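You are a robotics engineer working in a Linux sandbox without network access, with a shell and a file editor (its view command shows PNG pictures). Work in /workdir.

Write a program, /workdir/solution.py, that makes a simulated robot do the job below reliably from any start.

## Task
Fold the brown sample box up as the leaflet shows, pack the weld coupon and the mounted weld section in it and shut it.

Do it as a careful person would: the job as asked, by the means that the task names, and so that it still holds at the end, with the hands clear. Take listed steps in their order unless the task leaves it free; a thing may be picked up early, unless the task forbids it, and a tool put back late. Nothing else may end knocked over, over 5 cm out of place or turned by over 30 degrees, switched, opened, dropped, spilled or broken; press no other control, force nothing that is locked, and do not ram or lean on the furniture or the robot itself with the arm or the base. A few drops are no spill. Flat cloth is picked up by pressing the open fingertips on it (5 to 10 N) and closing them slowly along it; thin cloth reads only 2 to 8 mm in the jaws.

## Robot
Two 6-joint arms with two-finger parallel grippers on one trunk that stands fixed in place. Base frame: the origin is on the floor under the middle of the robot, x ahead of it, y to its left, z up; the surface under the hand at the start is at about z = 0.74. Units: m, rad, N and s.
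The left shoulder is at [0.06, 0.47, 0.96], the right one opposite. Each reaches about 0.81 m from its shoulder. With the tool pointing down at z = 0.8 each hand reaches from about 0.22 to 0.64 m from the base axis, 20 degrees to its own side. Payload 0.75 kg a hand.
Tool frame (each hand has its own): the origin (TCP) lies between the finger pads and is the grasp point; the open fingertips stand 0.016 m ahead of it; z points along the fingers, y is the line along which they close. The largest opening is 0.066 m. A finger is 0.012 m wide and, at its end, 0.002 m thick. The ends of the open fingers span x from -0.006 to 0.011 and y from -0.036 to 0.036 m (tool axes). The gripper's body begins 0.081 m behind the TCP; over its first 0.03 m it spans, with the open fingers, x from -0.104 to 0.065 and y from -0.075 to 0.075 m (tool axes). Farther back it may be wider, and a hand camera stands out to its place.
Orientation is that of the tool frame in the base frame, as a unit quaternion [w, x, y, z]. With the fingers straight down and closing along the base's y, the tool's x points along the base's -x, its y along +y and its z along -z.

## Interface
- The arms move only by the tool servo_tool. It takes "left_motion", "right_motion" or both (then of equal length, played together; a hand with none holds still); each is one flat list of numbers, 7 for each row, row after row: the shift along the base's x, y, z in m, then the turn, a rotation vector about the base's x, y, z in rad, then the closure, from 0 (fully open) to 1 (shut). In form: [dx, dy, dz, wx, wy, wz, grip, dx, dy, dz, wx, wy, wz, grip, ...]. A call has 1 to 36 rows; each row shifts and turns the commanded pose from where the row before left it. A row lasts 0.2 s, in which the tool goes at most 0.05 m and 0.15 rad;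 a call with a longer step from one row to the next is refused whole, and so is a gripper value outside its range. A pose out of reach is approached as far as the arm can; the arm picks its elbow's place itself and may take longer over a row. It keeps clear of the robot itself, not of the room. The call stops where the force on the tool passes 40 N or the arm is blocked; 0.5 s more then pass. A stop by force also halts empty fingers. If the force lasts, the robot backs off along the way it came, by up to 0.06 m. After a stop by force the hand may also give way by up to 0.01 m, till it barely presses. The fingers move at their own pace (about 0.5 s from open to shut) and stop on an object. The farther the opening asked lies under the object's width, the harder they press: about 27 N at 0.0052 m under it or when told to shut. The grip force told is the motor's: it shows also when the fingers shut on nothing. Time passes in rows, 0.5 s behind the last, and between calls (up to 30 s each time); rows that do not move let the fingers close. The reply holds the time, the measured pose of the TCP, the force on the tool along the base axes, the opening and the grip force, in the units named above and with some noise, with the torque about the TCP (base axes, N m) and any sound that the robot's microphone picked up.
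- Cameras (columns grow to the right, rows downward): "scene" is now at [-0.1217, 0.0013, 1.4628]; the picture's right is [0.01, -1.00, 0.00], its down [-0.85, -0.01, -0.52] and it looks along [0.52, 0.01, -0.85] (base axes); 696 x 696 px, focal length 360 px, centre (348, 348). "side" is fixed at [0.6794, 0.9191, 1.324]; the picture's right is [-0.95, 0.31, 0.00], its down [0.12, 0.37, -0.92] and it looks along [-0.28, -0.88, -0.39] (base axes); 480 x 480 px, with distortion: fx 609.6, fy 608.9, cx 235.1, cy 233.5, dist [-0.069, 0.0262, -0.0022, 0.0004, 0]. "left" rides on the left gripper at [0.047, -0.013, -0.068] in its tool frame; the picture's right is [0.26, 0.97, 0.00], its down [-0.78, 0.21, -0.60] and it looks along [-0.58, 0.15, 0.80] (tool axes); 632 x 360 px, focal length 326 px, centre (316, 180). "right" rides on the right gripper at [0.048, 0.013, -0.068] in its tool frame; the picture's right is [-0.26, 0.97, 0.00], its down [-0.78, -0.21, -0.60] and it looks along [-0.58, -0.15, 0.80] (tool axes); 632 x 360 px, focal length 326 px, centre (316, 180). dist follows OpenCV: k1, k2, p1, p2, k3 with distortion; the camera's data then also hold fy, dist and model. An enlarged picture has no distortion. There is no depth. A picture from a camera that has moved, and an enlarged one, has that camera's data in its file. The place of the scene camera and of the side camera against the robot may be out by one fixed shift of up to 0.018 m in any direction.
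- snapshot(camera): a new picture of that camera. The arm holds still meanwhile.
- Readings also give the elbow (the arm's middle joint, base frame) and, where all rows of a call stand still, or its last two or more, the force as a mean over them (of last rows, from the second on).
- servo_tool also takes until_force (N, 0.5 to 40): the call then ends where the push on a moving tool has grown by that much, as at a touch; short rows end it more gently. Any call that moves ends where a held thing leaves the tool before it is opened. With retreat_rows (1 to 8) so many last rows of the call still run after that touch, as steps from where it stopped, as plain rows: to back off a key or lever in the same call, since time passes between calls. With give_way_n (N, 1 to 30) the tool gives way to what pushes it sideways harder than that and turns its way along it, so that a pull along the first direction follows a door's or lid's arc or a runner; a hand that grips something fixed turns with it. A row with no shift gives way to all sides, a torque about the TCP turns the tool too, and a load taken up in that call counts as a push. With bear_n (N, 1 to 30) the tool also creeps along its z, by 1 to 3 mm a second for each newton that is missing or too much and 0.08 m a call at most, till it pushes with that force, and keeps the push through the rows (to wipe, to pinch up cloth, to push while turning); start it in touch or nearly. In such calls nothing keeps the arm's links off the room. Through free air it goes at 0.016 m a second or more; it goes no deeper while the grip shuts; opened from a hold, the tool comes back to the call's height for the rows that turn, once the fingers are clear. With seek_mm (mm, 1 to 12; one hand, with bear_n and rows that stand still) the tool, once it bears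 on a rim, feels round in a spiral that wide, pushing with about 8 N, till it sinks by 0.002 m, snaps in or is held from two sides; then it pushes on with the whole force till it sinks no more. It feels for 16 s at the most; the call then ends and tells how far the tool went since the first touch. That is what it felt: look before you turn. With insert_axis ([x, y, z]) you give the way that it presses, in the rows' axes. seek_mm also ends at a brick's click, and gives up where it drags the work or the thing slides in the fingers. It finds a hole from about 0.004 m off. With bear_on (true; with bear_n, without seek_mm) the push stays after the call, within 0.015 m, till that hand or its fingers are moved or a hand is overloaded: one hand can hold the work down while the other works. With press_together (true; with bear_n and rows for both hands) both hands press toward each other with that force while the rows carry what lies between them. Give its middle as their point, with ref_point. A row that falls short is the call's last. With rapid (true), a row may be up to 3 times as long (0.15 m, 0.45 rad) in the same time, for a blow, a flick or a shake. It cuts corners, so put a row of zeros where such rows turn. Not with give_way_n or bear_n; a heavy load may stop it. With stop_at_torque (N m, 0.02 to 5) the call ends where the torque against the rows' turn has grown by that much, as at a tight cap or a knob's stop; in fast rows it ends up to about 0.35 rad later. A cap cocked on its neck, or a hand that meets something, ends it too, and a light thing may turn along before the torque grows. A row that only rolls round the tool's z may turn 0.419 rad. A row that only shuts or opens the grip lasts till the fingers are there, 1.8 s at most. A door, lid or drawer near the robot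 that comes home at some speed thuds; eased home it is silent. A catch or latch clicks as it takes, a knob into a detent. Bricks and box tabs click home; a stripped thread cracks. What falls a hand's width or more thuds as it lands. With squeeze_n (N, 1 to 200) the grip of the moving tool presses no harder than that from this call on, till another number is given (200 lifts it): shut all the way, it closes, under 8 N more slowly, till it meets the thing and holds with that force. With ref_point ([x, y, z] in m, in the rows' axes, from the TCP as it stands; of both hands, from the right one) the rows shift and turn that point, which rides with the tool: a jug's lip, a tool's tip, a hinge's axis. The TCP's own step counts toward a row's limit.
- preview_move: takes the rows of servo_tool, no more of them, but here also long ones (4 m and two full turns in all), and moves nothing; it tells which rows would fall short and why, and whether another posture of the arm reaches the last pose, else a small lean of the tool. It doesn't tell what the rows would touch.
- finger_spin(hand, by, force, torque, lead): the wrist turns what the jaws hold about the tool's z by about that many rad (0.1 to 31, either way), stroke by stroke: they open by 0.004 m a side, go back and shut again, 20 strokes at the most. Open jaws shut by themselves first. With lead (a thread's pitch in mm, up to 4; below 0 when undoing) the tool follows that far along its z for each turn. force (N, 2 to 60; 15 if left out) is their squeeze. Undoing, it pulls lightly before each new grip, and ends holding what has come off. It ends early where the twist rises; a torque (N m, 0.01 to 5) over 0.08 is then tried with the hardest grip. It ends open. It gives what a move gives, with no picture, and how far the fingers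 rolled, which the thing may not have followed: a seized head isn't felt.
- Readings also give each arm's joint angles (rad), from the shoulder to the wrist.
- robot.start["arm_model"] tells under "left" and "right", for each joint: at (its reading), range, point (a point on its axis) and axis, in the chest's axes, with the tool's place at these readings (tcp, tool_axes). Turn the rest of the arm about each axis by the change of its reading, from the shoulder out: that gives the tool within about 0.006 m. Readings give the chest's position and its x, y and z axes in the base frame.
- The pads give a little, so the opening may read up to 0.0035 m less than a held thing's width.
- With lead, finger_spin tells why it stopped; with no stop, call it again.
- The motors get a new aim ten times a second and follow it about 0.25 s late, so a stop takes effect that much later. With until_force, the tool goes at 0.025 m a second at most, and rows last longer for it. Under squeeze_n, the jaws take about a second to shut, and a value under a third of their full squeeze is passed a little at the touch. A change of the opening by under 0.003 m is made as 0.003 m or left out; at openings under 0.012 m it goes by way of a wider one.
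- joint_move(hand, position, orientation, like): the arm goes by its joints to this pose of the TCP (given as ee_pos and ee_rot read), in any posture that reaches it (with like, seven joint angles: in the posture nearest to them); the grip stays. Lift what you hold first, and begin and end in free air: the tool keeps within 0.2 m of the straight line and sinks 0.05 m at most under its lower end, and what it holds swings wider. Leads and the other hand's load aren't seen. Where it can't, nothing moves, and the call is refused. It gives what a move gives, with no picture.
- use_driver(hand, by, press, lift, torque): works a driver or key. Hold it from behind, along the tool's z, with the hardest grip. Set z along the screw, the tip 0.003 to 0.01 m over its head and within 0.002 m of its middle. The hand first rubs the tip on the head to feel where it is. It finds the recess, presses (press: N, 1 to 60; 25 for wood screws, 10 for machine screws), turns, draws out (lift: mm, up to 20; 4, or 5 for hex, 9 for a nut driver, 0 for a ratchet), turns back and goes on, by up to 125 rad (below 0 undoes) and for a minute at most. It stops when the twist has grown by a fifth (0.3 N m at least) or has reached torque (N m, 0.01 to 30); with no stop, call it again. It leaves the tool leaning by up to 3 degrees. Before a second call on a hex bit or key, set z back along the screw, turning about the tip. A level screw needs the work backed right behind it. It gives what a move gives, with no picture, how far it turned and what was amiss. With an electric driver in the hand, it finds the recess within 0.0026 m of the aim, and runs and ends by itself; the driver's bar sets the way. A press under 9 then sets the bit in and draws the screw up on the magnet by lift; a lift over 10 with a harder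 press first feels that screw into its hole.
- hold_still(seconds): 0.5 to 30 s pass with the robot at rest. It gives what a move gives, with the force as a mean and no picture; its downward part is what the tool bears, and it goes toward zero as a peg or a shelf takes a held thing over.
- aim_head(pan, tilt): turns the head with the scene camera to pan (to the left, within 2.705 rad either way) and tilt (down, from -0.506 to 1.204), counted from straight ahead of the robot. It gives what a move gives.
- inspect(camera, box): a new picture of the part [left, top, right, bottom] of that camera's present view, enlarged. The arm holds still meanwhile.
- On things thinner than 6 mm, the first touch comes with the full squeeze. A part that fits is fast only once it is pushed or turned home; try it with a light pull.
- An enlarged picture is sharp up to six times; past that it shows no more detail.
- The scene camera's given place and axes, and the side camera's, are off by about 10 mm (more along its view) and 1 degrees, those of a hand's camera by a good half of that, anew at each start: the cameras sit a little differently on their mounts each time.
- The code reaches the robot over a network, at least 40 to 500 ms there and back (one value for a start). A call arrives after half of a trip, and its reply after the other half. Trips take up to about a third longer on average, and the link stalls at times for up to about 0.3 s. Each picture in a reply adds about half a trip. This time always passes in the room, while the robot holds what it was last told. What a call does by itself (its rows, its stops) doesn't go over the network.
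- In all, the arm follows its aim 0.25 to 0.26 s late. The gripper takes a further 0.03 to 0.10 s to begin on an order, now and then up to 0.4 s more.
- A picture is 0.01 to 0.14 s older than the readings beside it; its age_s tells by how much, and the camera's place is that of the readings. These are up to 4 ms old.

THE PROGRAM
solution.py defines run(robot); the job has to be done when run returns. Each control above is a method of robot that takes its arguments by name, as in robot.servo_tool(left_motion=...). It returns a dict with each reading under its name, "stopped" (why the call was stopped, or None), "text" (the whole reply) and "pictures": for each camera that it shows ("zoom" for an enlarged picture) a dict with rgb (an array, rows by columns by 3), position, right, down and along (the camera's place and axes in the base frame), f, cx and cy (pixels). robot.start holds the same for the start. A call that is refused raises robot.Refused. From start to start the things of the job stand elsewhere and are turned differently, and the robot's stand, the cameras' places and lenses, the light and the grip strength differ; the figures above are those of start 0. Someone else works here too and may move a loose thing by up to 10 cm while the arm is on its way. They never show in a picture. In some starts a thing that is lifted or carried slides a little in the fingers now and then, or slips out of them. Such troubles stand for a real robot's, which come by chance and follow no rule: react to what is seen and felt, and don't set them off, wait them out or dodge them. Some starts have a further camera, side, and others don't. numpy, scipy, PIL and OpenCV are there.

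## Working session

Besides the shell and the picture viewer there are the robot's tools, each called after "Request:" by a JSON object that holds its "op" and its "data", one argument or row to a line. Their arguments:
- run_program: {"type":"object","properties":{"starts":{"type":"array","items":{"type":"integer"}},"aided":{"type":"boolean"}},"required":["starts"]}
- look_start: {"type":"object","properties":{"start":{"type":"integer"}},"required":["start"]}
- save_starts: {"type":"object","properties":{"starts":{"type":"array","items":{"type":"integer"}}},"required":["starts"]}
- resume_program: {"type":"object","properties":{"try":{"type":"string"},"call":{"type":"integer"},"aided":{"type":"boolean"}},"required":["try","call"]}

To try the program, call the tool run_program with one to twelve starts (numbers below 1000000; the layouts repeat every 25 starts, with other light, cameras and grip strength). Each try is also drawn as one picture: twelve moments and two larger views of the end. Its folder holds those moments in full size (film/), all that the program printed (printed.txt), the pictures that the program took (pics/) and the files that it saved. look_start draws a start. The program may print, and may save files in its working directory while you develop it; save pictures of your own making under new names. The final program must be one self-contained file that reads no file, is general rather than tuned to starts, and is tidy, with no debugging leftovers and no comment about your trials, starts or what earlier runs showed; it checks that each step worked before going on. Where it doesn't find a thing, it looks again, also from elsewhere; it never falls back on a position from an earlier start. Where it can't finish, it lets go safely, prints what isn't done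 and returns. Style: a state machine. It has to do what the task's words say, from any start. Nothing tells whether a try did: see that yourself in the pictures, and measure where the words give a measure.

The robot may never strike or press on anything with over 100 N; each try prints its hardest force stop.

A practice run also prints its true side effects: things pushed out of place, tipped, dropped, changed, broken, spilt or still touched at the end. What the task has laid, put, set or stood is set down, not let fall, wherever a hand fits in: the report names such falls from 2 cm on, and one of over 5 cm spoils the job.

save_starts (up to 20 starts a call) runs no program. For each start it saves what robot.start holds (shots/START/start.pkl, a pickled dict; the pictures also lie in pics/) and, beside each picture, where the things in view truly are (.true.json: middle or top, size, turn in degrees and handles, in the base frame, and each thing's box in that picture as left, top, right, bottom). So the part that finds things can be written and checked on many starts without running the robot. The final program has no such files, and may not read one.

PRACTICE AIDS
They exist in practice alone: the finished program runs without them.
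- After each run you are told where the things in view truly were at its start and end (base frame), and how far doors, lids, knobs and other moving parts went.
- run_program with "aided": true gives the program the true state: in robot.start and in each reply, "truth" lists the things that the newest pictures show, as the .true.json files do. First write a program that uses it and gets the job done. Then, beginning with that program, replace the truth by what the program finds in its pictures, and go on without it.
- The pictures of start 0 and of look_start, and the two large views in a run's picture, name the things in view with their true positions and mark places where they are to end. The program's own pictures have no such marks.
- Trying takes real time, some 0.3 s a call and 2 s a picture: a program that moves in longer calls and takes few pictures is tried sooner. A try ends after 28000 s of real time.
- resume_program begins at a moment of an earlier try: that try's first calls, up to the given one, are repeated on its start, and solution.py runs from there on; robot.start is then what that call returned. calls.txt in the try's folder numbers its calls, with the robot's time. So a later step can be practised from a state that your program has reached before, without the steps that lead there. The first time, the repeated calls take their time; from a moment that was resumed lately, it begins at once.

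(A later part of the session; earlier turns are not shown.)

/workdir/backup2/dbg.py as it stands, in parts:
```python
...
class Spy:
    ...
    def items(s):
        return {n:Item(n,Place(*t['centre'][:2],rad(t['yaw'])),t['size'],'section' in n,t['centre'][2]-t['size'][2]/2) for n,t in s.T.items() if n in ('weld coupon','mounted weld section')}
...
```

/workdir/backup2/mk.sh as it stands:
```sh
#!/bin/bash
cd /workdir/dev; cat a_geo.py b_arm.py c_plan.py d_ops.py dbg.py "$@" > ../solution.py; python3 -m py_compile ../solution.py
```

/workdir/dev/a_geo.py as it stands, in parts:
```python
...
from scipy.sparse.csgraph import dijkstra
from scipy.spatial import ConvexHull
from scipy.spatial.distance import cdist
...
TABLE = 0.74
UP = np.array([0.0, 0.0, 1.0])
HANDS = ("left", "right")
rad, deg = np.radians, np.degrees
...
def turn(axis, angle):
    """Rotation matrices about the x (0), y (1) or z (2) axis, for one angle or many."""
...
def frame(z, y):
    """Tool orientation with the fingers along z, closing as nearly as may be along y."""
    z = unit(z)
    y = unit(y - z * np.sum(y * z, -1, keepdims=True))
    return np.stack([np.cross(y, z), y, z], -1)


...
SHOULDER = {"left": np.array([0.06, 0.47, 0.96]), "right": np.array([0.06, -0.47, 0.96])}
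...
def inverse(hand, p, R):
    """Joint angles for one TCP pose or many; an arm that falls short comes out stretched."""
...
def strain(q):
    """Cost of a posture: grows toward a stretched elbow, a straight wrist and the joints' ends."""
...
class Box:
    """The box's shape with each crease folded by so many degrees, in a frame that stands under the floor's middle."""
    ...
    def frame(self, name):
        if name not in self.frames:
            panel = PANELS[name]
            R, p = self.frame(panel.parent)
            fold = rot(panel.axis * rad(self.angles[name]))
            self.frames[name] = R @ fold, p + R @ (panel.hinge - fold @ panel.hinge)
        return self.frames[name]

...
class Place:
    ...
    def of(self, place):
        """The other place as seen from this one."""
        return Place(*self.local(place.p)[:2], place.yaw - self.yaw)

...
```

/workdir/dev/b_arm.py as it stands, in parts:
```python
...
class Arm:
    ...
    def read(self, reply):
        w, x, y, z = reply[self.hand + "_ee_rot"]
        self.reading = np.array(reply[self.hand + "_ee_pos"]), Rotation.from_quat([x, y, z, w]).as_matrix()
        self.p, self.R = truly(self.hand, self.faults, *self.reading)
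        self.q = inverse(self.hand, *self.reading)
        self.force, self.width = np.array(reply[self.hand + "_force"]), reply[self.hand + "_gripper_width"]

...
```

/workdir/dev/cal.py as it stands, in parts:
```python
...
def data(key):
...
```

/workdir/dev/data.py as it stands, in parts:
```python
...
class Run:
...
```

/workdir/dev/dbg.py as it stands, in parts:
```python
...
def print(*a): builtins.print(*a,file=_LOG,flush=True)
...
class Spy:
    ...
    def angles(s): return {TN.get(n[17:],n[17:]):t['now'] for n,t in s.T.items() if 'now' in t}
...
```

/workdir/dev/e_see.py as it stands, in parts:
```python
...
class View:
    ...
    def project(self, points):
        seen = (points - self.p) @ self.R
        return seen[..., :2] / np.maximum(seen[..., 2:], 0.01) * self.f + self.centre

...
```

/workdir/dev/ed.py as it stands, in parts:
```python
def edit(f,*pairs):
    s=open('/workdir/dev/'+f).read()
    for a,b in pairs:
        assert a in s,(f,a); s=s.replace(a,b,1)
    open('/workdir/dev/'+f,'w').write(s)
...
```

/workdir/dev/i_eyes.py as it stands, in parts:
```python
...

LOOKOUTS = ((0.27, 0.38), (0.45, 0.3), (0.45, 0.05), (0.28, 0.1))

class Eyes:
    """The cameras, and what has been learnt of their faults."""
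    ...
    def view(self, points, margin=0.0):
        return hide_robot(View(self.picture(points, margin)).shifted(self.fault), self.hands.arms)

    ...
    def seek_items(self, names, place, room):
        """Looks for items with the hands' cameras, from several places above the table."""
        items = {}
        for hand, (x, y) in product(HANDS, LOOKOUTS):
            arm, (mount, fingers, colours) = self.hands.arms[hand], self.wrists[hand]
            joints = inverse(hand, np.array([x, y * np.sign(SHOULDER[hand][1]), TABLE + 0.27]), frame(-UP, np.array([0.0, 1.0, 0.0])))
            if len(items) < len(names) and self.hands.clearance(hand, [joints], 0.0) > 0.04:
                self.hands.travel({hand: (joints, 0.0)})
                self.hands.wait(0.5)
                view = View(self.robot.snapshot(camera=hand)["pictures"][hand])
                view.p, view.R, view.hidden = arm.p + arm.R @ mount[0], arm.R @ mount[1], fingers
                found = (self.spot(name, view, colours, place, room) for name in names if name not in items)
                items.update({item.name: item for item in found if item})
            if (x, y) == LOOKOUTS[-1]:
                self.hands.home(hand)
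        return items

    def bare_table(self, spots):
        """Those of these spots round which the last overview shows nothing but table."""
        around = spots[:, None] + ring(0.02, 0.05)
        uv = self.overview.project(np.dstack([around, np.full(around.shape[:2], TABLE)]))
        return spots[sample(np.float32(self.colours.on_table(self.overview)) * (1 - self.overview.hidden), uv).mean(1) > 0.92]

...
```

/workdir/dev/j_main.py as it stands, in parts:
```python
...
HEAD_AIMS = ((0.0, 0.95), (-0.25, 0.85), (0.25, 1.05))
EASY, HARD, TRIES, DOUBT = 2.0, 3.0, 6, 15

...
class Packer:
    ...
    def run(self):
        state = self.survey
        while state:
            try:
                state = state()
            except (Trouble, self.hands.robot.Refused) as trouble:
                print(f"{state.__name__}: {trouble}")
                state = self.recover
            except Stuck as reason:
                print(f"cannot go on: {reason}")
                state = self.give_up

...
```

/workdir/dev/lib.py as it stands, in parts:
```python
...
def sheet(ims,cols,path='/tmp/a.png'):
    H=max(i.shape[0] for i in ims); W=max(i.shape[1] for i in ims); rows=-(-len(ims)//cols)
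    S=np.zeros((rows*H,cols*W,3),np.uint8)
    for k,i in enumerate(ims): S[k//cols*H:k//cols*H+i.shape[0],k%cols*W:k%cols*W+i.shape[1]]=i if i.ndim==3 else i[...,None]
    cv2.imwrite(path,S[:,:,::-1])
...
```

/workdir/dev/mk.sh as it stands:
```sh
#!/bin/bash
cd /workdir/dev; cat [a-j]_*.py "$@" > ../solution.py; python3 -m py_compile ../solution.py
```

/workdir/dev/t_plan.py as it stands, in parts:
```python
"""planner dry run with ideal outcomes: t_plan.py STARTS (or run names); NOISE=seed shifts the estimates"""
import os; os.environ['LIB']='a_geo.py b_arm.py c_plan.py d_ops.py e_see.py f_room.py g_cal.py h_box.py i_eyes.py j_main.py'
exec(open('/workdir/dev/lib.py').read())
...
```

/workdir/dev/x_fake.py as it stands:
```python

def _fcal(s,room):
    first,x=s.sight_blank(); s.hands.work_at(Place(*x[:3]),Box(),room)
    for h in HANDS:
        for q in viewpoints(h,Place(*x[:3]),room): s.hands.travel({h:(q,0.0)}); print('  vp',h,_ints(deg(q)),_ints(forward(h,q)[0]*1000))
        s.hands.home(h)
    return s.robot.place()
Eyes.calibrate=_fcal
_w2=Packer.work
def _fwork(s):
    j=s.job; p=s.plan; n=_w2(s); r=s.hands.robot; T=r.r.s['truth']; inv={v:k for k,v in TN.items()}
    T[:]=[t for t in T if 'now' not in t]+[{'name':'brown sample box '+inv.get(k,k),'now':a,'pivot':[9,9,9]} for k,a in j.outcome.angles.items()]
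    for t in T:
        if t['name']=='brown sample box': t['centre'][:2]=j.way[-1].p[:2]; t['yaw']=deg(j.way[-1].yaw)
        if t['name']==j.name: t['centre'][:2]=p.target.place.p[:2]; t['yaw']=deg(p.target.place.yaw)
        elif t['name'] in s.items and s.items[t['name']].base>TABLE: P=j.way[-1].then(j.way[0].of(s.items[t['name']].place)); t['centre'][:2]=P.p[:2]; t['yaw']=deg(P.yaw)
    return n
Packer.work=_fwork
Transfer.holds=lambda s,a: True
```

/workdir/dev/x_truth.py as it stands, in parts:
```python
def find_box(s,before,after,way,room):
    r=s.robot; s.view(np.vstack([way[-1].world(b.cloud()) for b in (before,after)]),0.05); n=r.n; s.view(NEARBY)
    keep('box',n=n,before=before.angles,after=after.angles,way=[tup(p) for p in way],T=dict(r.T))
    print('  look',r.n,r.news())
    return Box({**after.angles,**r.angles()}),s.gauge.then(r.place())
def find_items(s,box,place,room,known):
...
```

View /tmp/a.png

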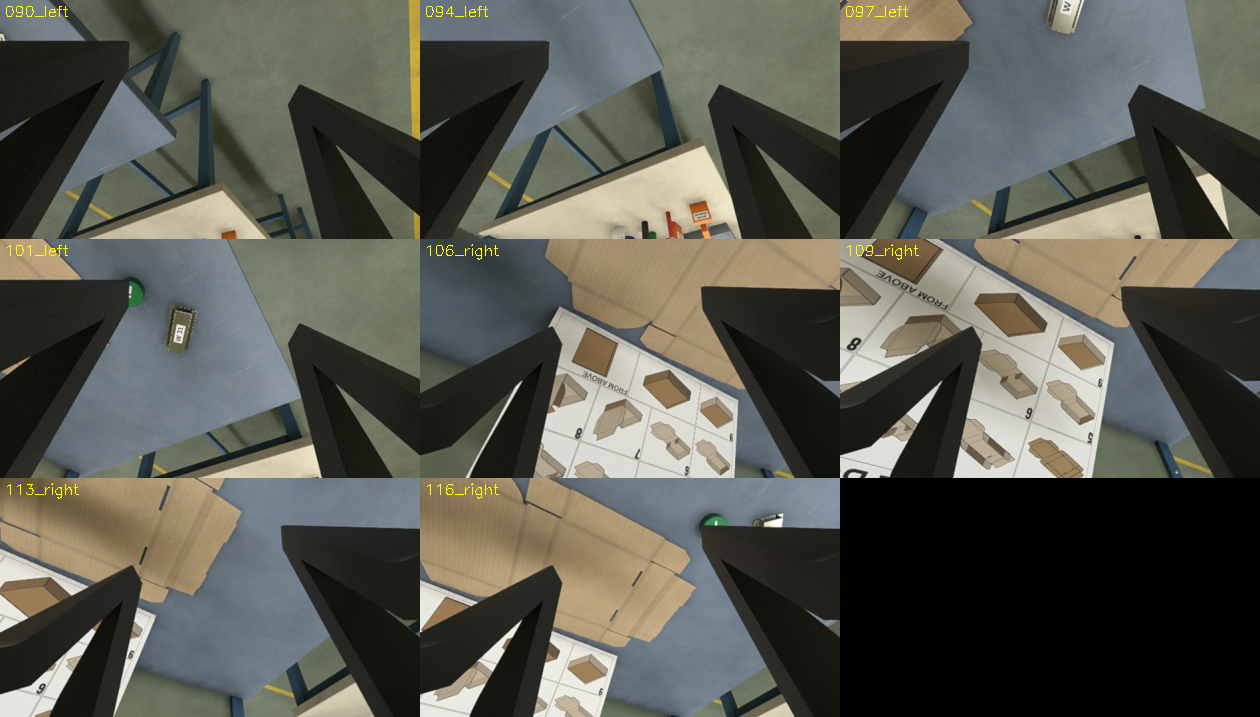

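```bash
cd /workdir/dev; python3 - <<'EOF'
from ed import *
edit('i_eyes.py',("LOOKOUTS = ((0.27, 0.38), (0.45, 0.3), (0.45, 0.05), (0.28, 0.1))","LOOKOUTS = ((0.3, 0.36, 25), (0.42, 0.28, 0), (0.42, 0.03, 0), (0.32, 0.0, 25), (0.28, 0.16, 10))"),
("for hand, (x, y) in product(HANDS, LOOKOUTS):","for hand, (x, y, lean) in product(HANDS, LOOKOUTS):"),
("""            joints = inverse(hand, np.array([x, y * np.sign(SHOULDER[hand][1]), TABLE + 0.27]), frame(-UP, np.array([0.0, 1.0, 0.0])))
""","""            R = turn(1, rad(lean)) @ frame(-UP, np.array([0.0, 1.0, 0.0]))
            joints = inverse(hand, np.array([x, y * np.sign(SHOULDER[hand][1]), TABLE + 0.27]), R)
"""),
("if (x, y) == LOOKOUTS[-1]:","if (x, y, lean) == LOOKOUTS[-1]:"))
edit('j_main.py',("EASY, HARD, TRIES, DOUBT = 2.0, 3.0, 6, 15","EASY, HARD, TRIES, DOUBT = 2.0, 3.0, 8, 15"),
("""            except (Trouble, self.hands.robot.Refused) as trouble:
                print(f"{state""","""            except (Trouble, self.hands.robot.Refused, ValueError, QhullError, cv2.error) as trouble:
                print(f"{state"""))
edit('a_geo.py',("import ConvexHull","import ConvexHull, QhullError"))
EOF
cat > /tmp/t3.py <<'EOF'
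exec(open('/workdir/dev/data.py').read())
for hand,(x,y,lean) in product(HANDS,LOOKOUTS):
    R = turn(1, rad(lean)) @ frame(-UP, np.array([0.0, 1.0, 0.0])); q=inverse(hand, np.array([x, y * np.sign(SHOULDER[hand][1]), TABLE + 0.27]), R); print(hand,R[:,2],deg(q).round(),strain(q))
print(issubclass(np.linalg.LinAlgError,ValueError))
R=Run('055_start0'); E=Eyes.__new__(Eyes); E.colours=R.colours; E.overview=R.view(R.of('box')[0]['wide'])
b=E.bare_table(np.array(list(product(np.arange(0.3, 0.7, 0.03), np.arange(-0.48, 0.5, 0.03)))))
im=np.uint8(E.overview.rgb).copy()
for u in E.overview.project(np.c_[b,np.full(len(b),TABLE)]): cv2.circle(im,(int(u[0]),int(u[1])),2,(255,0,0),-1)
sheet([im],1)
EOF
python3 /tmp/t3.py; cat /tmp/sim1.txt | cut -c1-420; ./mk.sh dbg.py x_truth.py x_fake.py && OMP_NUM_THREADS=1 python3 fake.py 5 | tail -3; tail -3 /tmp/fake/out.txt
```

```text
left [-0.423  0.    -0.906] [-19.  -2. 105.  -8. 100. -18.] 0.0
left [ 0.  0. -1.] [-28.  10.  87.   0.  83. -28.] 0.0
left [ 0.  0. -1.] [-51.  55.  11.   0. 114. -51.] inf
left [-0.423  0.    -0.906] [-54.  57.  11. -24. 124. -65.] inf
left [-0.174  0.    -0.985] [-51.   9.  89.  -8.  89. -50.] 0.0
right [-0.423  0.    -0.906] [ 19.  -2. 105.   8. 100.  18.] 0.0
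right [ 0.  0. -1.] [28. 10. 87.  0. 83. 28.] 0.0
right [ 0.  0. -1.] [ 51.  55.  11.   0. 114.  51.] inf
right [-0.423  0.    -0.906] [ 54.  57.  11.  24. 124.  65.] inf
right [-0.174  0.    -0.985] [51.  9. 89.  8. 89. 50.] 0.0
True
0 41s PARK-cou:0.3 PARK-sec:0.9 D2(36,-10,168) D0(32,-1,190) lid:0.2 D2(45,-1,162) D1(51,-2,129) Rs:0.8 C0(52,1,67) Ls:0.9 C0(49,-5,46) Lfe:0.6 C0(40,-11,6) Rfe:0.4 fw:0.8 roll:0.3 C0(41,1,6) Rbe:0.6 C1(43,-2,155) C0(41,-5,166) Lbe:0.5 C0(51,4,126) Lw:0.6 C0(53,8,146) flap:0.7 C0(59,-1,99) Rw:0.8 C1(53,8,150) bw:2.9 sec:0.5 C0(47,13,149) cou:0.0 shut:0.4
9 298s PARK-cou:2.3 D0(45,1,164) D0(47,4,164) lid:0.2 D3(51,-2,134) D1(53,-6,125) Rs:0.7 C0(43,-3,227) Ls:1.2 Lfe:1.4 Rfe:1.4 C0(43,-9,167) fw:0.5 roll:0.7 Lbe:0.5 C0(42,-3,226) Rbe:1.7 C0(33,-12,285) Lw:0.6 C0(35,-24,326) flap:0.8 C0(47,-24,47) Rw:0.8 C0(47,-18,27) bw:2.9 C0(43,-7,16) STUCK endless
109 leave l[124 -10 146] e[-5 7 26] F[0 0 -1] | r[-23 51 144] e[-5 -4 24] F[0 0 -1]  
110 travel l[354 -394 277] e[1 1 3] F[0 0 -1] | r[129 384 277] e[0 2 3] F[0 0 -1]  
  look 112 Rbe=-12 Rs=83.16 Rfe=-12Traceback (most recent call last):
  File "/workdir/dev/fake.py", line 32, in <module>
    runpy.run_path('/workdir/solution.py')['run'](Fake())
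    ~~~~~~~~~~~~~~~~~~~~~~~~~~~~~~~~~~~~~~~~~~~~~^^^^^^^^
  File "/workdir/solution.py", line 2521, in run
    Packer(Spy(robot)).run()
    ~~~~~~~~~~~~~~~~~~~~~~^^
  File "/workdir/solution.py", line 2257, in run
    state = state()
  File "/workdir/solution.py", line 2359, in choose
    if freed and (self.plan_parking(freed, job) or self.plan_parking(freed[:len(freed) // 2 + 1], job)):
                  ~~~~~~~~~~~~~~~~~^^^^^^^^^^^^
  File "/workdir/solution.py", line 2378, in plan_parking
    bare = self.eyes.bare_table(np.array(list(product(np.arange(0.3, 0.7, 0.03), np.arange(-0.48, 0.5, 0.03)))))
  File "/workdir/solution.py", line 2206, in bare_table
    uv = self.overview.project(np.dstack([around, np.full(around.shape[:2], TABLE)]))
         ^^^^^^^^^^^^^^^^^^^^^
AttributeError: 'NoneType' object has no attribute 'project'
```

View /tmp/a.png

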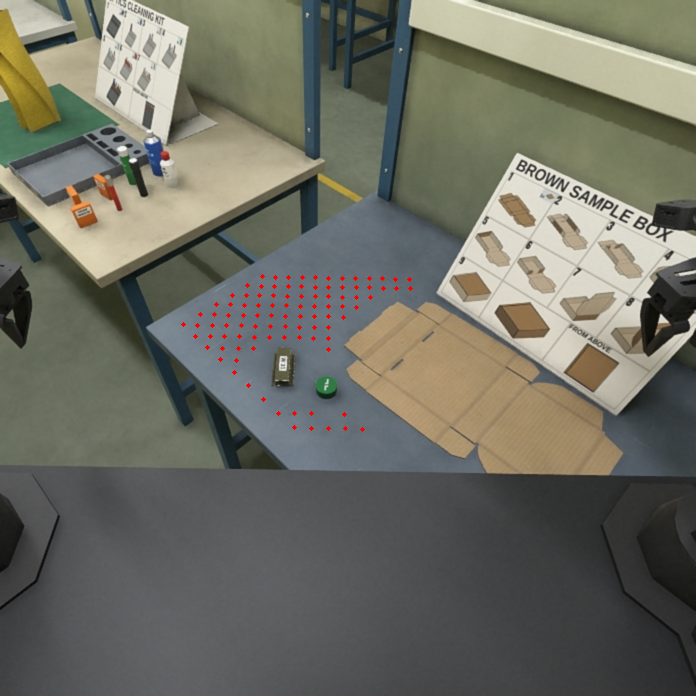

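```bash
cd /workdir/dev; python3 - <<'EOF'
from ed import *
edit('i_eyes.py',("(0.42, 0.03, 0), (0.32, 0.0, 25)","(0.38, 0.08, 0), (0.3, 0.1, 25)"))
edit('x_fake.py',("Transfer.holds=","Eyes.bare_table=lambda s,p: p\nTransfer.holds="))
edit('x_truth.py',("Box({**after.angles,**r.angles()})","Box({k:np.float64(v) for k,v in {**after.angles,**r.angles()}.items()})"))
EOF
python3 /tmp/t3.py | head -5; ./mk.sh dbg.py x_truth.py x_fake.py && OMP_NUM_THREADS=1 python3 fake.py 5 | tail -3; tail -2 /tmp/fake/out.txt | cut -c1-200; ./mk.sh dbg.py x_cmp.py; cat /tmp/sim1.txt | cut -c1-420
```

```text
left [-0.423  0.    -0.906] [-19.  -2. 105.  -8. 100. -18.] 0.0
left [ 0.  0. -1.] [-28.  10.  87.   0.  83. -28.] 0.0
left [ 0.  0. -1.] [-51.  31.  55.   0.  94. -51.] 0.0
left [-0.423  0.    -0.906] [-49.  28.  64. -19. 105. -51.] 0.0
left [-0.174  0.    -0.985] [-51.   9.  89.  -8.  89. -50.] 0.0
  look 648 
done: the box is folded, packed and shut
0 41s PARK-cou:0.3 PARK-sec:0.9 D2(36,-10,168) D0(32,-1,190) lid:0.2 D2(45,-1,162) D1(51,-2,129) Rs:0.8 C0(52,1,67) Ls:0.9 C0(49,-5,46) Lfe:0.6 C0(40,-11,6) Rfe:0.4 fw:0.8 roll:0.3 C0(41,1,6) Rbe:0.6 C1(43,-2,155) C0(41,-5,166) Lbe:0.5 C0(51,4,126) Lw:0.6 C0(53,8,146) flap:0.7 C0(59,-1,99) Rw:0.8 C1(53,8,150) bw:2.9 sec:0.5 C0(47,13,149) cou:0.0 shut:0.4
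9 298s PARK-cou:2.3 D0(45,1,164) D0(47,4,164) lid:0.2 D3(51,-2,134) D1(53,-6,125) Rs:0.7 C0(43,-3,227) Ls:1.2 Lfe:1.4 Rfe:1.4 C0(43,-9,167) fw:0.5 roll:0.7 Lbe:0.5 C0(42,-3,226) Rbe:1.7 C0(33,-12,285) Lw:0.6 C0(35,-24,326) flap:0.8 C0(47,-24,47) Rw:0.8 C0(47,-18,27) bw:2.9 C0(43,-7,16) STUCK endless
20 80s D4(38,2,180) lid:0.2 PARK-sec:2.2 D4(50,-8,139) Rs:0.9 PARK-sec:1.7 PARK-cou:1.3 C0(54,8,108) Ls:1.4 C0(50,1,138) Rfe:0.6 C0(39,5,189) Lfe:0.4 C0(43,-4,169) fw:0.5 roll:0.5 Lbe:0.5 C0(41,5,209) Rbe:1.7 C0(47,11,161) flap:0.7 C0(51,8,120) Lw:0.6 C1(59,-1,110) Rw:1.1 C1(55,11,149) bw:2.9 sec:2.7 cou:0.6 C0(48,8,169) shut:0.0
```

Request:
{"op": "run_program", "data": {
  "starts": [0,9,11,20],
  "aided": true
}}

```text
start 0: the program ran to its end; ended at 1774 s after 759 calls; force stops 1, the hardest at 40 N; side effects: none; picture: runs/056_start0/film.png
truly, at the start (base frame, m): brown sample box middle [0.432, -0.221, 0.741], turned 137.0 degrees; weld coupon middle [0.432, 0.088, 0.749], turned -180.0 degrees; brown sample box inside top [0.43, -0.223, 0.743], turned 137.0 degrees; mounted weld section middle [0.384, 0.005, 0.749], turned 178.0 degrees; sample box leaflet middle [0.556, -0.446, 0.873], turned -137.0 degrees; brown sample box back wall middle [0.359, -0.299, 0.741], turned to -0.0 degrees (shut 90.0, open 0.0); brown sample box left back ear middle [0.444, -0.377, 0.741], turned to 0.0 degrees (shut 90.0, open 0.0); brown sample box left side middle [0.516, -0.301, 0.741], turned to 0.0 degrees (shut 90.0, open 0.0); brown sample box lid middle [0.29, -0.372, 0.741], turned to 0.0 degrees (shut 90.0, open 0.0); brown sample box left lid wing middle [0.365, -0.446, 0.741], turned to 0.0 degrees (shut 90.0, open 0.0); brown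 sample box right front ear middle [0.421, -0.064, 0.741], turned to -0.0 degrees (shut 90.0, open 0.0); brown sample box right back ear middle [0.275, -0.219, 0.741], turned to 0.0 degrees (shut 90.0, open 0.0); brown sample box right side middle [0.347, -0.142, 0.741], turned to 0.0 degrees (shut 90.0, open 0.0); brown sample box right lid wing middle [0.211, -0.302, 0.741], turned to 0.0 degrees (shut 90.0, open 0.0); brown sample box front wall middle [0.504, -0.144, 0.741], turned to -0.0 degrees (shut 90.0, open 0.0); brown sample box left front ear middle [0.589, -0.222, 0.741], turned to -0.0 degrees (shut 90.0, open 0.0)
truly, at the end (base frame, m): brown sample box middle [0.407, -0.024, 0.741], turned 14.0 degrees; weld coupon middle [0.426, 0.016, 0.752], turned -165.0 degrees; brown sample box inside top [0.406, -0.023, 0.743], turned 14.0 degrees; mounted weld section middle [0.356, -0.005, 0.752], turned -167.0 degrees; sample box leaflet middle [0.556, -0.447, 0.873], turned -137.0 degrees; brown sample box left front ear middle [0.366, -0.116, 0.766], turned to 89.6 degrees (shut 90.0, open 0.0); brown sample box wall top middle [0.426, -0.1, 0.789], turned to 94.7 degrees (shut 90.0, open 0.0); brown sample box front wall middle [0.427, -0.104, 0.766], turned to 89.4 degrees (shut 90.0, open 0.0); brown sample box inner wall middle [0.425, -0.097, 0.765], turned to 84.4 degrees (shut 90.0, open 0.0); brown sample box lid flap middle [0.424, -0.092, 0.768], turned to 86.3 degrees (shut 90.0, open 0.0)
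truly, parts that move: brown sample box back wall turns from 90 (shut) to 0 (open) degrees: -0 at the start, -2.5 to 90.5 on the way, 87.4 at the end; brown sample box left back ear turns from 90 (shut) to 0 (open) degrees: 0 at the start, -27 to 147.9 on the way, 89.4 at the end; brown sample box left side turns from 90 (shut) to 0 (open) degrees: 0 at the start, 0 to 145.8 on the way, 90 at the end; brown sample box lid turns from 90 (shut) to 0 (open) degrees: 0 at the start, 0 to 93.4 on the way, 93.3 at the end; brown sample box left lid wing turns from 90 (shut) to 0 (open) degrees: 0 at the start, 0 to 158 on the way, 93.5 at the end; brown sample box right front ear turns from 90 (shut) to 0 (open) degrees: -0 at the start, -28.8 to 154.2 on the way, 89.6 at the end; brown sample box right back ear turns from 90 (shut) to 0 (open) degrees: 0 at the start, -28.7 to 148.7 on the way, 89.4 at the end; brown sample box right side turns from 90 (shut) to 0 (open) degrees: 0 at the start, 0 to 147.1 on the way, 89.8 at the end

start 9: the program ran to its end; ended at 1295 s after 644 calls; force stops 4, the hardest at 43 N; side effects: none; picture: runs/056_start9/film.png
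truly, at the start (base frame, m): brown sample box middle [0.362, -0.177, 0.741], turned 164.0 degrees; weld coupon middle [0.517, 0.048, 0.749], turned 12.0 degrees; brown sample box inside top [0.361, -0.179, 0.743], turned 164.0 degrees; mounted weld section middle [0.67, 0.137, 0.749], turned 95.0 degrees; brown sample box left side middle [0.473, -0.209, 0.741], turned to 0.0 degrees (shut 90.0, open 0.0); brown sample box front wall middle [0.39, -0.076, 0.741], turned to -0.0 degrees (shut 90.0, open 0.0); brown sample box back wall middle [0.333, -0.279, 0.741], turned to -0.0 degrees (shut 90.0, open 0.0); brown sample box wall top middle [0.398, -0.049, 0.741], turned to -0.0 degrees (shut 90.0, open 0.0); brown sample box left front ear middle [0.502, -0.105, 0.741], turned to -0.0 degrees (shut 90.0, open 0.0); brown sample box right side middle [0.25, -0.146, 0.741], turned to 0.0 degrees (shut 90.0, open 0.0); brown sample box left back ear middle [0.444, -0.31, 0.741], turned to 0.0 degrees (shut 90.0, open 0.0); brown sample box inner wall middle [0.405, -0.023, 0.741], turned to 0.0 degrees (shut 90.0, open 0.0); brown sample box right front ear middle [0.28, -0.042, 0.741], turned to -0.0 degrees (shut 90.0, open 0.0); brown sample box right back ear middle [0.222, -0.247, 0.741], turned to 0.0 degrees (shut 90.0, open 0.0); brown sample box lid middle [0.305, -0.376, 0.741], turned to 0.0 degrees (shut 90.0, open 0.0); brown sample box left lid wing middle [0.406, -0.407, 0.741], turned to 0.0 degrees (shut 90.0, open 0.0)
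truly, at the end (base frame, m): brown sample box middle [0.441, 0.009, 0.742], turned -176.0 degrees; weld coupon middle [0.662, -0.165, 0.749], turned 10.0 degrees; brown sample box inside top [0.441, 0.007, 0.743], turned -176.0 degrees; mounted weld section middle [0.682, 0.284, 0.749], turned 95.0 degrees; brown sample box lid flap middle [0.459, -0.281, 0.804], turned to 0.7 degrees (shut 90.0, open 0.0); brown sample box right lid wing middle [0.349, -0.202, 0.77], turned to 0.1 degrees (shut 90.0, open 0.0); brown sample box lid middle [0.454, -0.192, 0.769], turned to 21.4 degrees (shut 90.0, open 0.0); sample box leaflet middle [0.636, -0.428, 0.873], turned -141.0 degrees; brown sample box right back ear middle [0.349, -0.102, 0.765], turned to -11.1 degrees (shut 90.0, open 0.0); brown sample box wall top middle [0.435, 0.111, 0.786], turned to 69.0 degrees (shut 90.0, open 0.0); brown sample box inner wall middle [0.436, 0.093, 0.805], turned to 5.2 degrees (shut 90.0, open 0.0); brown sample box left lid wing middle [0.559, -0.188, 0.77], turned to 0.1 degrees (shut 90.0, open 0.0)
truly, parts that move: brown sample box left side turns from 90 (shut) to 0 (open) degrees: 0 at the start, 0 to 136.5 on the way, 80.9 at the end; brown sample box front wall turns from 90 (shut) to 0 (open) degrees: -0 at the start, -0.2 to 107 on the way, 60.7 at the end; brown sample box back wall turns from 90 (shut) to 0 (open) degrees: -0 at the start, -2.8 to 1 on the way, -0.3 at the end; brown sample box wall top turns from 90 (shut) to 0 (open) degrees: -0 at the start, -0.1 to 123.4 on the way, 69 at the end; brown sample box left front ear turns from 90 (shut) to 0 (open) degrees: -0 at the start, -4 to 171.6 on the way, 101.6 at the end; brown sample box right side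 turns from 90 (shut) to 0 (open) degrees: 0 at the start, 0 to 146.6 on the way, 84 at the end; brown sample box left back ear turns from 90 (shut) to 0 (open) degrees: 0 at the start, -4 to 0.1 on the way, -0.9 at the end; brown sample box inner wall turns from 90 (shut) to 0 (open) degrees: 0 at the start, 0 to 17 on the way, 5.2 at the end

start 11: the program ran to its end; ended at 1646 s after 758 calls; force stops 1, the hardest at 44 N; side effects: none; picture: runs/056_start11/film.png
truly, at the start (base frame, m): brown sample box middle [0.435, 0.037, 0.741], turned 165.0 degrees; weld coupon middle [0.573, 0.251, 0.749], turned -176.0 degrees; brown sample box inside top [0.434, 0.035, 0.743], turned 165.0 degrees; mounted weld section middle [0.345, 0.286, 0.749], turned -17.0 degrees; brown sample box right back ear middle [0.296, -0.035, 0.741], turned to 0.0 degrees (shut 90.0, open 0.0); brown sample box back wall middle [0.408, -0.066, 0.741], turned to -0.0 degrees (shut 90.0, open 0.0); brown sample box right side middle [0.323, 0.066, 0.741], turned to 0.0 degrees (shut 90.0, open 0.0); brown sample box right lid wing middle [0.279, -0.139, 0.741], turned to 0.0 degrees (shut 90.0, open 0.0); brown sample box lid middle [0.382, -0.163, 0.741], turned to 0.0 degrees (shut 90.0, open 0.0); brown sample box left back ear middle [0.519, -0.095, 0.741], turned to 0.0 degrees (shut 90.0, open 0.0); brown sample box right front ear middle [0.351, 0.17, 0.741], turned to -0.0 degrees (shut 90.0, open 0.0); brown sample box left lid wing middle [0.483, -0.193, 0.741], turned to 0.0 degrees (shut 90.0, open 0.0); brown sample box inner wall middle [0.476, 0.191, 0.741], turned to 0.0 degrees (shut 90.0, open 0.0); brown sample box left side middle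 [0.547, 0.007, 0.741], turned to 0.0 degrees (shut 90.0, open 0.0); brown sample box lid flap middle [0.357, -0.255, 0.741], turned to 0.0 degrees (shut 90.0, open 0.0); brown sample box front wall middle [0.462, 0.139, 0.741], turned to -0.0 degrees (shut 90.0, open 0.0)
truly, at the end (base frame, m): brown sample box middle [0.36, -0.007, 0.741], turned 0.0 degrees; weld coupon middle [0.332, 0.006, 0.752], turned -120.0 degrees; brown sample box inside top [0.36, -0.005, 0.743], turned 0.0 degrees; mounted weld section middle [0.399, 0.023, 0.752], turned 105.0 degrees; brown sample box wall top middle [0.36, -0.085, 0.789], turned to 92.9 degrees (shut 90.0, open 0.0); brown sample box left front ear middle [0.298, -0.085, 0.766], turned to 89.6 degrees (shut 90.0, open 0.0); brown sample box front wall middle [0.361, -0.088, 0.766], turned to 89.4 degrees (shut 90.0, open 0.0); brown sample box left back ear middle [0.295, 0.072, 0.766], turned to 89.4 degrees (shut 90.0, open 0.0); brown sample box inner wall middle [0.36, -0.081, 0.766], turned to 86.2 degrees (shut 90.0, open 0.0); brown sample box back wall middle [0.36, 0.076, 0.766], turned to 87.6 degrees (shut 90.0, open 0.0); brown sample box lid flap middle [0.36, -0.077, 0.764], turned to 85.0 degrees (shut 90.0, open 0.0)
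truly, parts that move: brown sample box right back ear turns from 90 (shut) to 0 (open) degrees: 0 at the start, -36.1 to 149 on the way, 89.4 at the end; brown sample box back wall turns from 90 (shut) to 0 (open) degrees: -0 at the start, -2.6 to 90.5 on the way, 87.6 at the end; brown sample box right side turns from 90 (shut) to 0 (open) degrees: 0 at the start, 0 to 148.7 on the way, 90 at the end; brown sample box right lid wing turns from 90 (shut) to 0 (open) degrees: 0 at the start, 0 to 160.9 on the way, 94.2 at the end; brown sample box lid turns from 90 (shut) to 0 (open) degrees: 0 at the start, 0 to 94.7 on the way, 94.7 at the end; brown sample box left back ear turns from 90 (shut) to 0 (open) degrees: 0 at the start, -33.1 to 149.2 on the way, 89.4 at the end; brown sample box right front ear turns from 90 (shut) to 0 (open) degrees: -0 at the start, -36.2 to 156.5 on the way, 89.6 at the end; brown sample box left lid wing turns from 90 (shut) to 0 (open) degrees: 0 at the start, 0 to 167.7 on the way, 98.7 at the end

start 20: the program ran to its end; ended at 1661 s after 743 calls; force stops 0; side effects: none; picture: runs/056_start20/film.png
truly, at the start (base frame, m): brown sample box middle [0.378, -0.14, 0.741], turned 128.0 degrees; weld coupon middle [0.557, 0.194, 0.749], turned 22.0 degrees; brown sample box inside top [0.377, -0.141, 0.743], turned 128.0 degrees; mounted weld section middle [0.592, 0.088, 0.749], turned 29.0 degrees; brown sample box right front ear middle [0.391, 0.018, 0.741], turned to -0.0 degrees (shut 90.0, open 0.0); brown sample box right side middle [0.307, -0.048, 0.741], turned to 0.0 degrees (shut 90.0, open 0.0); brown sample box back wall middle [0.295, -0.205, 0.741], turned to -0.0 degrees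 (shut 90.0, open 0.0); brown sample box right back ear middle [0.224, -0.113, 0.741], turned to 0.0 degrees (shut 90.0, open 0.0); brown sample box front wall middle [0.461, -0.075, 0.741], turned to -0.0 degrees (shut 90.0, open 0.0); brown sample box left side middle [0.449, -0.231, 0.741], turned to 0.0 degrees (shut 90.0, open 0.0); brown sample box wall top middle [0.483, -0.058, 0.741], turned to -0.0 degrees (shut 90.0, open 0.0); brown sample box left back ear middle [0.366, -0.295, 0.741], turned to 0.0 degrees (shut 90.0, open 0.0); brown sample box lid middle [0.215, -0.267, 0.741], turned to 0.0 degrees (shut 90.0, open 0.0); brown sample box inner wall middle [0.504, -0.041, 0.741], turned to 0.0 degrees (shut 90.0, open 0.0); brown sample box right lid wing middle [0.148, -0.185, 0.741], turned to 0.0 degrees (shut 90.0, open 0.0); brown sample box left front ear middle [0.534, -0.165, 0.741], turned to -0.0 degrees (shut 90.0, open 0.0)
truly, at the end (base frame, m): brown sample box middle [0.357, -0.009, 0.741], turned -35.0 degrees; weld coupon middle [0.67, 0.207, 0.749], turned -24.0 degrees; brown sample box inside top [0.358, -0.008, 0.743], turned -35.0 degrees; mounted weld section middle [0.621, 0.23, 0.759], turned 17.0 degrees; brown sample box left lid wing middle [0.386, 0.182, 0.825], turned to 96.5 degrees (shut 90.0, open 0.0); brown sample box lid flap middle [0.49, 0.182, 0.878], turned to 69.6 degrees (shut 90.0, open 0.0); brown sample box lid middle [0.462, 0.142, 0.809], turned to 22.9 degrees (shut 90.0, open 0.0); brown sample box right front ear middle [0.364, -0.109, 0.766], turned to 89.6 degrees (shut 90.0, open 0.0); brown sample box wall top middle [0.312, -0.074, 0.79], turned to 80.1 degrees (shut 90.0, open 0.0); brown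 sample box left back ear middle [0.349, 0.094, 0.766], turned to 86.5 degrees (shut 90.0, open 0.0); brown sample box front wall middle [0.31, -0.076, 0.766], turned to 89.5 degrees (shut 90.0, open 0.0); brown sample box inner wall middle [0.314, -0.07, 0.767], turned to 98.9 degrees (shut 90.0, open 0.0)
truly, parts that move: brown sample box right front ear turns from 90 (shut) to 0 (open) degrees: -0 at the start, -27.5 to 154 on the way, 89.6 at the end; brown sample box right side turns from 90 (shut) to 0 (open) degrees: 0 at the start, 0 to 146 on the way, 88.7 at the end; brown sample box back wall turns from 90 (shut) to 0 (open) degrees: -0 at the start, -2.5 to 51.2 on the way, 19.3 at the end; brown sample box right back ear turns from 90 (shut) to 0 (open) degrees: 0 at the start, -27.5 to 147 on the way, 85 at the end; brown sample box front wall turns from 90 (shut) to 0 (open) degrees: -0 at the start, -0 to 90.8 on the way, 89.5 at the end; brown sample box left side turns from 90 (shut) to 0 (open) degrees: 0 at the start, 0 to 149.1 on the way, 89 at the end; brown sample box wall top turns from 90 (shut) to 0 (open) degrees: -0 at the start, -0.1 to 98.4 on the way, 80.1 at the end; brown sample box left back ear turns from 90 (shut) to 0 (open) degrees: 0 at the start, -38.1 to 149.7 on the way, 86.5 at the end
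```

```bash
cd /workdir; cat dev/sum.py; for s in 9; do grep -v "^[0-9]" runs/056_start$s/out.txt | cut -c1-200; done
```

```text
"""sum.py RUNPREFIX [n]: one line per job"""
import sys,glob,re
for R in sorted(glob.glob(f'/workdir/runs/{sys.argv[1]}*')):
    print('==',R[14:]); line=''
    for l in open(R+'/out.txt'):
        if l[0].isdigit(): continue
        l=l.strip()
        if l.startswith('do '):
            if line: print(line)
            w=l.split(' |')[0]; w=re.sub(r' [lr] dir.*','',w); w=re.sub(r' cpu=\d+| move the box','',w); line=w[3:].replace('right ','R').replace('left ','L')
        elif l.startswith('look'): line+=' => '+' '.join(l.split()[2:])
        else: line+=' !'+l[:150]
    print(line)
  calibrated 63 (363,-186,163) (362,-177,164) [[-1.0, 0.0, 0.24], [-0.69, 0.72, 0.22], [0.72, 0.7, -0.74]] [[[0.75, -0.24], [0.41, -0.49]]]
  look 65 (363,-186,163)   | err(0,0,0.0) 
  item 67 mounted weld section (678,121,0)  err 2mm 0d tilt 0
  item 67 weld coupon (521,35,10)  err 2mm -1d tilt 0
  do 67 t=127 cpu=15 Transfer mounted weld section 4.9 (363,-186,163)  l dir167 tilt40 q[-29 65 48 -1 27 1] |
  look 85 (363,-186,163)   | err(0,0,0.0) 
  item 86 mounted weld section (693,268,0)  err 1mm 0d tilt 0
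  do 86 t=171 cpu=20 Transfer weld coupon 4.1 (363,-186,163)  r dir-138 tilt40 q[53 61 55 -35 32 53] |
  look 105 (363,-186,163)   | err(0,0,0.0) 
  item 106 weld coupon (665,-180,8)  err 1mm -1d tilt 0
  do 106 t=209 cpu=25 Drag move the box 0.4 (363,-186,163) ->(463,-6,163) l dir135 tilt20 q[-58 61 50 -2 49 -129] | r dir0 tilt0 q[21 16 139 0 24 -7] |
  look 121 (470,-27,160)   | err(-1,1,-0.0) 
  do 121 t=244 cpu=29 Drag move the box 0.1 (470,-27,160) ->(503,54,163) l dir180 tilt20 q[-38 59 53 8 49 113] | r dir0 tilt0 q[37 34 102 0 44 -123] |
  look 137 (511,46,162)   | err(-0,1,-0.1) 
  do 137 t=283 cpu=32 RaiseLid lid 0.5 (511,46,162)  r dir-90 tilt12 q[29 31 108 15 33 34] | l dir120 tilt42 q[-44 60 61 -46 31 15] |
  look 168 (510,48,163)  lid=22 | err(-1,0,0.1) 
  do 168 t=338 cpu=39 Drag move the box 1.7 (510,48,163) ->(510,18,123) l dir-135 tilt38 q[-46 55 69 47 55 -108] | r dir-90 tilt20 q[41 51 71 16 42 -132] |
  look 184 (507,48,131)   | err(-1,-1,0.0) 
  do 184 t=378 cpu=43 Drag move the box 1.3 (507,48,131) ->(530,-12,113) l dir-135 tilt38 q[-34 47 88 58 21 48] | r dir-45 tilt20 q[46 50 72 19 44 40] |
  look 199 (523,27,124)   | err(-1,-1,-0.2) 
  do 199 t=411 cpu=47 Drag move the box 1.3 (523,27,124) ->(530,-12,113) l dir-135 tilt38 q[-33 52 75 40 22 72] | r dir-45 tilt20 q[45 49 75 17 41 46] |
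  look 215 (526,16,120)   | err(-1,-1,-0.2) 
  do 215 t=444 cpu=50 Drag move the box 1.2 (526,16,120) ->(530,-12,113) l dir-135 tilt20 q[-38 45 81 13 36 -35] | r dir-90 tilt20 q[38 53 66 -4 41 -79] |
  look 230 (529,-5,115)   | err(-1,-1,-0.1) 
  do 230 t=473 cpu=54 FoldOver left side 1.3 (529,-5,115)  r dir-45 tilt50 q[22 49 85 79 35 -55] | l dir180 tilt30 q[-62 48 73 -3 29 -115] |
  look 269 (522,2,117)  lid=20 Ls=81 | err(-1,-1,-0.1) 
  do 269 t=547 cpu=60 Carry move the box 0.2 (522,2,117) ->(522,-58,117) r dir-60 tilt17 q[36 50 66 8 48 6] |
  look 280 (528,-60,116)   | err(-2,-0,-0.1) 
  do 280 t=572 cpu=64 FoldOver right side 1.0 (528,-60,116)  l dir165 tilt50 q[-30 48 88 -81 36 15] | r dir-30 tilt15 q[43 27 111 19 32 92] |
  look 316 (528,-62,115)  Rs=85 Rfe=-13 Rbe=-13 | err(-1,-0,-0.3) 
  do 316 t=641 cpu=70 Carry move the box 0.2 (528,-62,115) ->(488,-32,135) r dir-57 tilt18 q[29 44 78 12 43 -2] |
  look 327 (493,-32,135)   | err(-1,0,-0.2) 
  do 327 t=666 cpu=73 FoldEar right front ear 0.8 (493,-32,135)  l dir-109 tilt10 q[-41 52 62 11 63 -104] | r dir-60 tilt15 q[37 47 77 13 45 135] |
  look 346 (494,-30,135)  Rfe=94 | err(-1,0,-0.1) Rfe:94/88
  do 346 t=710 cpu=78 Carry move the box 0.0 (494,-30,135) ->(474,30,215) l dir180 tilt5 q[-46 51 62 0 61 89] |
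  look 356 (472,31,215)  Rs=81 Rfe=88 | err(1,-1,-0.4) 
  item 357 weld coupon (435,-516,134)  err 407mm -55d tilt 0
  do 357 t=735 cpu=82 FoldEar left front ear 0.5 (472,31,215)  l dir-45 tilt14 q[-32 56 54 -5 83 25] | r dir-120 tilt15 q[46 57 56 13 57 123] |
  look 376 (471,30,216)  Ls=83 Lfe=90 | err(1,-0,-0.3) 
  item 377 weld coupon (435,-516,134)  err 407mm -55d tilt 0
  do 377 t=780 cpu=89 Carry move the box 0.0 (471,30,216) ->(511,-30,166) r dir180 tilt9 q[50 44 76 -3 51 -74] |
  look 389 (514,-33,165)  Rs=77 | err(-1,1,-0.1) 
  item 390 weld coupon (664,-180,10)  err 1mm 1d tilt 0
  do 390 t=809 cpu=94 FoldOver front wall 0.5 (514,-33,165)  l dir105 tilt50 q[-19 56 69 -62 55 29] | r dir-90 tilt15 q[26 32 100 18 39 87] |
  look 425 (512,-34,166)  fw=45 | err(-1,1,0.1) 
  do 425 t=874 cpu=98 RollFront inner wall 1.0 (512,-34,166)  l dir180 tilt14 q[-34 44 72 6 51 -23] | r dir-90 tilt30 q[34 49 79 36 35 21] |
inner wall: stopped in row 4 (left hand): the force on the tool passed its limit at 40 N (the readings are from after the stop); the commanded pose is now the measured one
  look 454 (512,-37,166)  fw=61 wt=69 Rs=69 Rfe=107 Ls=66 Lfe=112 | err(-0,1,-0.1) Lfe:112/102 Rfe:107/102
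  do 454 t=925 cpu=103 RollFront inner wall 1.0 (512,-37,166)  l dir180 tilt14 q[-39 48 63 7 56 -27] | r dir-90 tilt30 q[34 48 79 36 34 21] |
inner wall: stopped in row 4 (left hand): the force on the tool passed its limit at 43 N (the readings are from after the stop); the commanded pose is now the measured one
  look 480 (519,-43,164)  Rs=85 Rfe=103 Ls=82 Lfe=102 | err(-0,1,-0.1) 
  do 480 t=974 cpu=110 RollFront inner wall 1.5 (519,-43,164)  l dir180 tilt28 q[-40 47 69 17 39 -34] | r dir-90 tilt30 q[33 48 80 36 34 23] |
inner wall: stopped in row 4 (left hand): the force on the tool passed its limit at 40 N (the readings are from after the stop); the commanded pose is now the measured one
  look 506 (524,-45,162)   | err(-0,1,0.0) 
  do 506 t=1024 cpu=116 RollFront inner wall 1.5 (524,-45,162)  l dir180 tilt28 q[-39 49 66 15 40 -30] | r dir-90 tilt30 q[33 48 80 35 33 25] |
inner wall: the inner wall does not go down behind the ears
  look 531 (528,-49,160)   | err(-1,1,0.1) 
  do 531 t=1072 cpu=122 RollFront inner wall 1.6 (528,-49,160)  l dir180 tilt28 q[-39 51 62 13 41 -27] | r dir-90 tilt30 q[33 48 81 35 32 26] |
inner wall: the inner wall does not go down behind the ears
  look 556 (532,-53,158)   | err(-0,1,0.0) 
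  do 556 t=1120 cpu=127 RollFront inner wall 1.7 (532,-53,158)  l dir180 tilt28 q[-39 49 66 13 39 -25] | r dir-90 tilt15 q[33 56 59 11 53 109] |
inner wall: the inner wall does not go down behind the ears
  look 581 (537,-55,157)  wt=60 iw=14 | err(-0,1,0.1) wt:60/69 iw:14/4
  do 581 t=1168 cpu=133 RollFront inner wall 1.7 (537,-55,157)  l dir180 tilt28 q[-38 50 63 11 40 -22] | r dir-90 tilt15 q[33 56 59 10 53 111] |
inner wall: the inner wall does not go down behind the ears
work: stopped in row 4 (left hand): the force on the tool passed its limit at 40 N (the readings are from after the stop); the commanded pose is now the measured one
  look 605 (540,-60,154)   | err(-1,1,0.1) wt:61/69 iw:14/4
  do 605 t=1213 cpu=139 RollFront inner wall 1.8 (540,-60,154)  l dir180 tilt28 q[-38 53 57 8 42 -16] | r dir-90 tilt15 q[33 55 61 10 51 113] |
inner wall: the inner wall does not go down behind the ears
  look 630 (545,-62,153)   | err(-0,1,0.1) wt:61/69 iw:14/5
  do 630 t=1261 cpu=145 Carry move the box 0.0 (545,-62,153) ->(445,-2,183) r dir180 tilt4 q[49 55 54 -4 70 -13] |
  look 641 (446,-2,182)  Rs=82 | err(0,1,-0.0) wt:62/69 iw:14/5
cannot go on: 'inner wall' has been tried 8 times
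not done: fold the inner wall, fold the right back ear, fold the left back ear, fold the right wing, fold the left wing, fold the flap, fold the back wall, pack the mounted weld section, pack the weld
```

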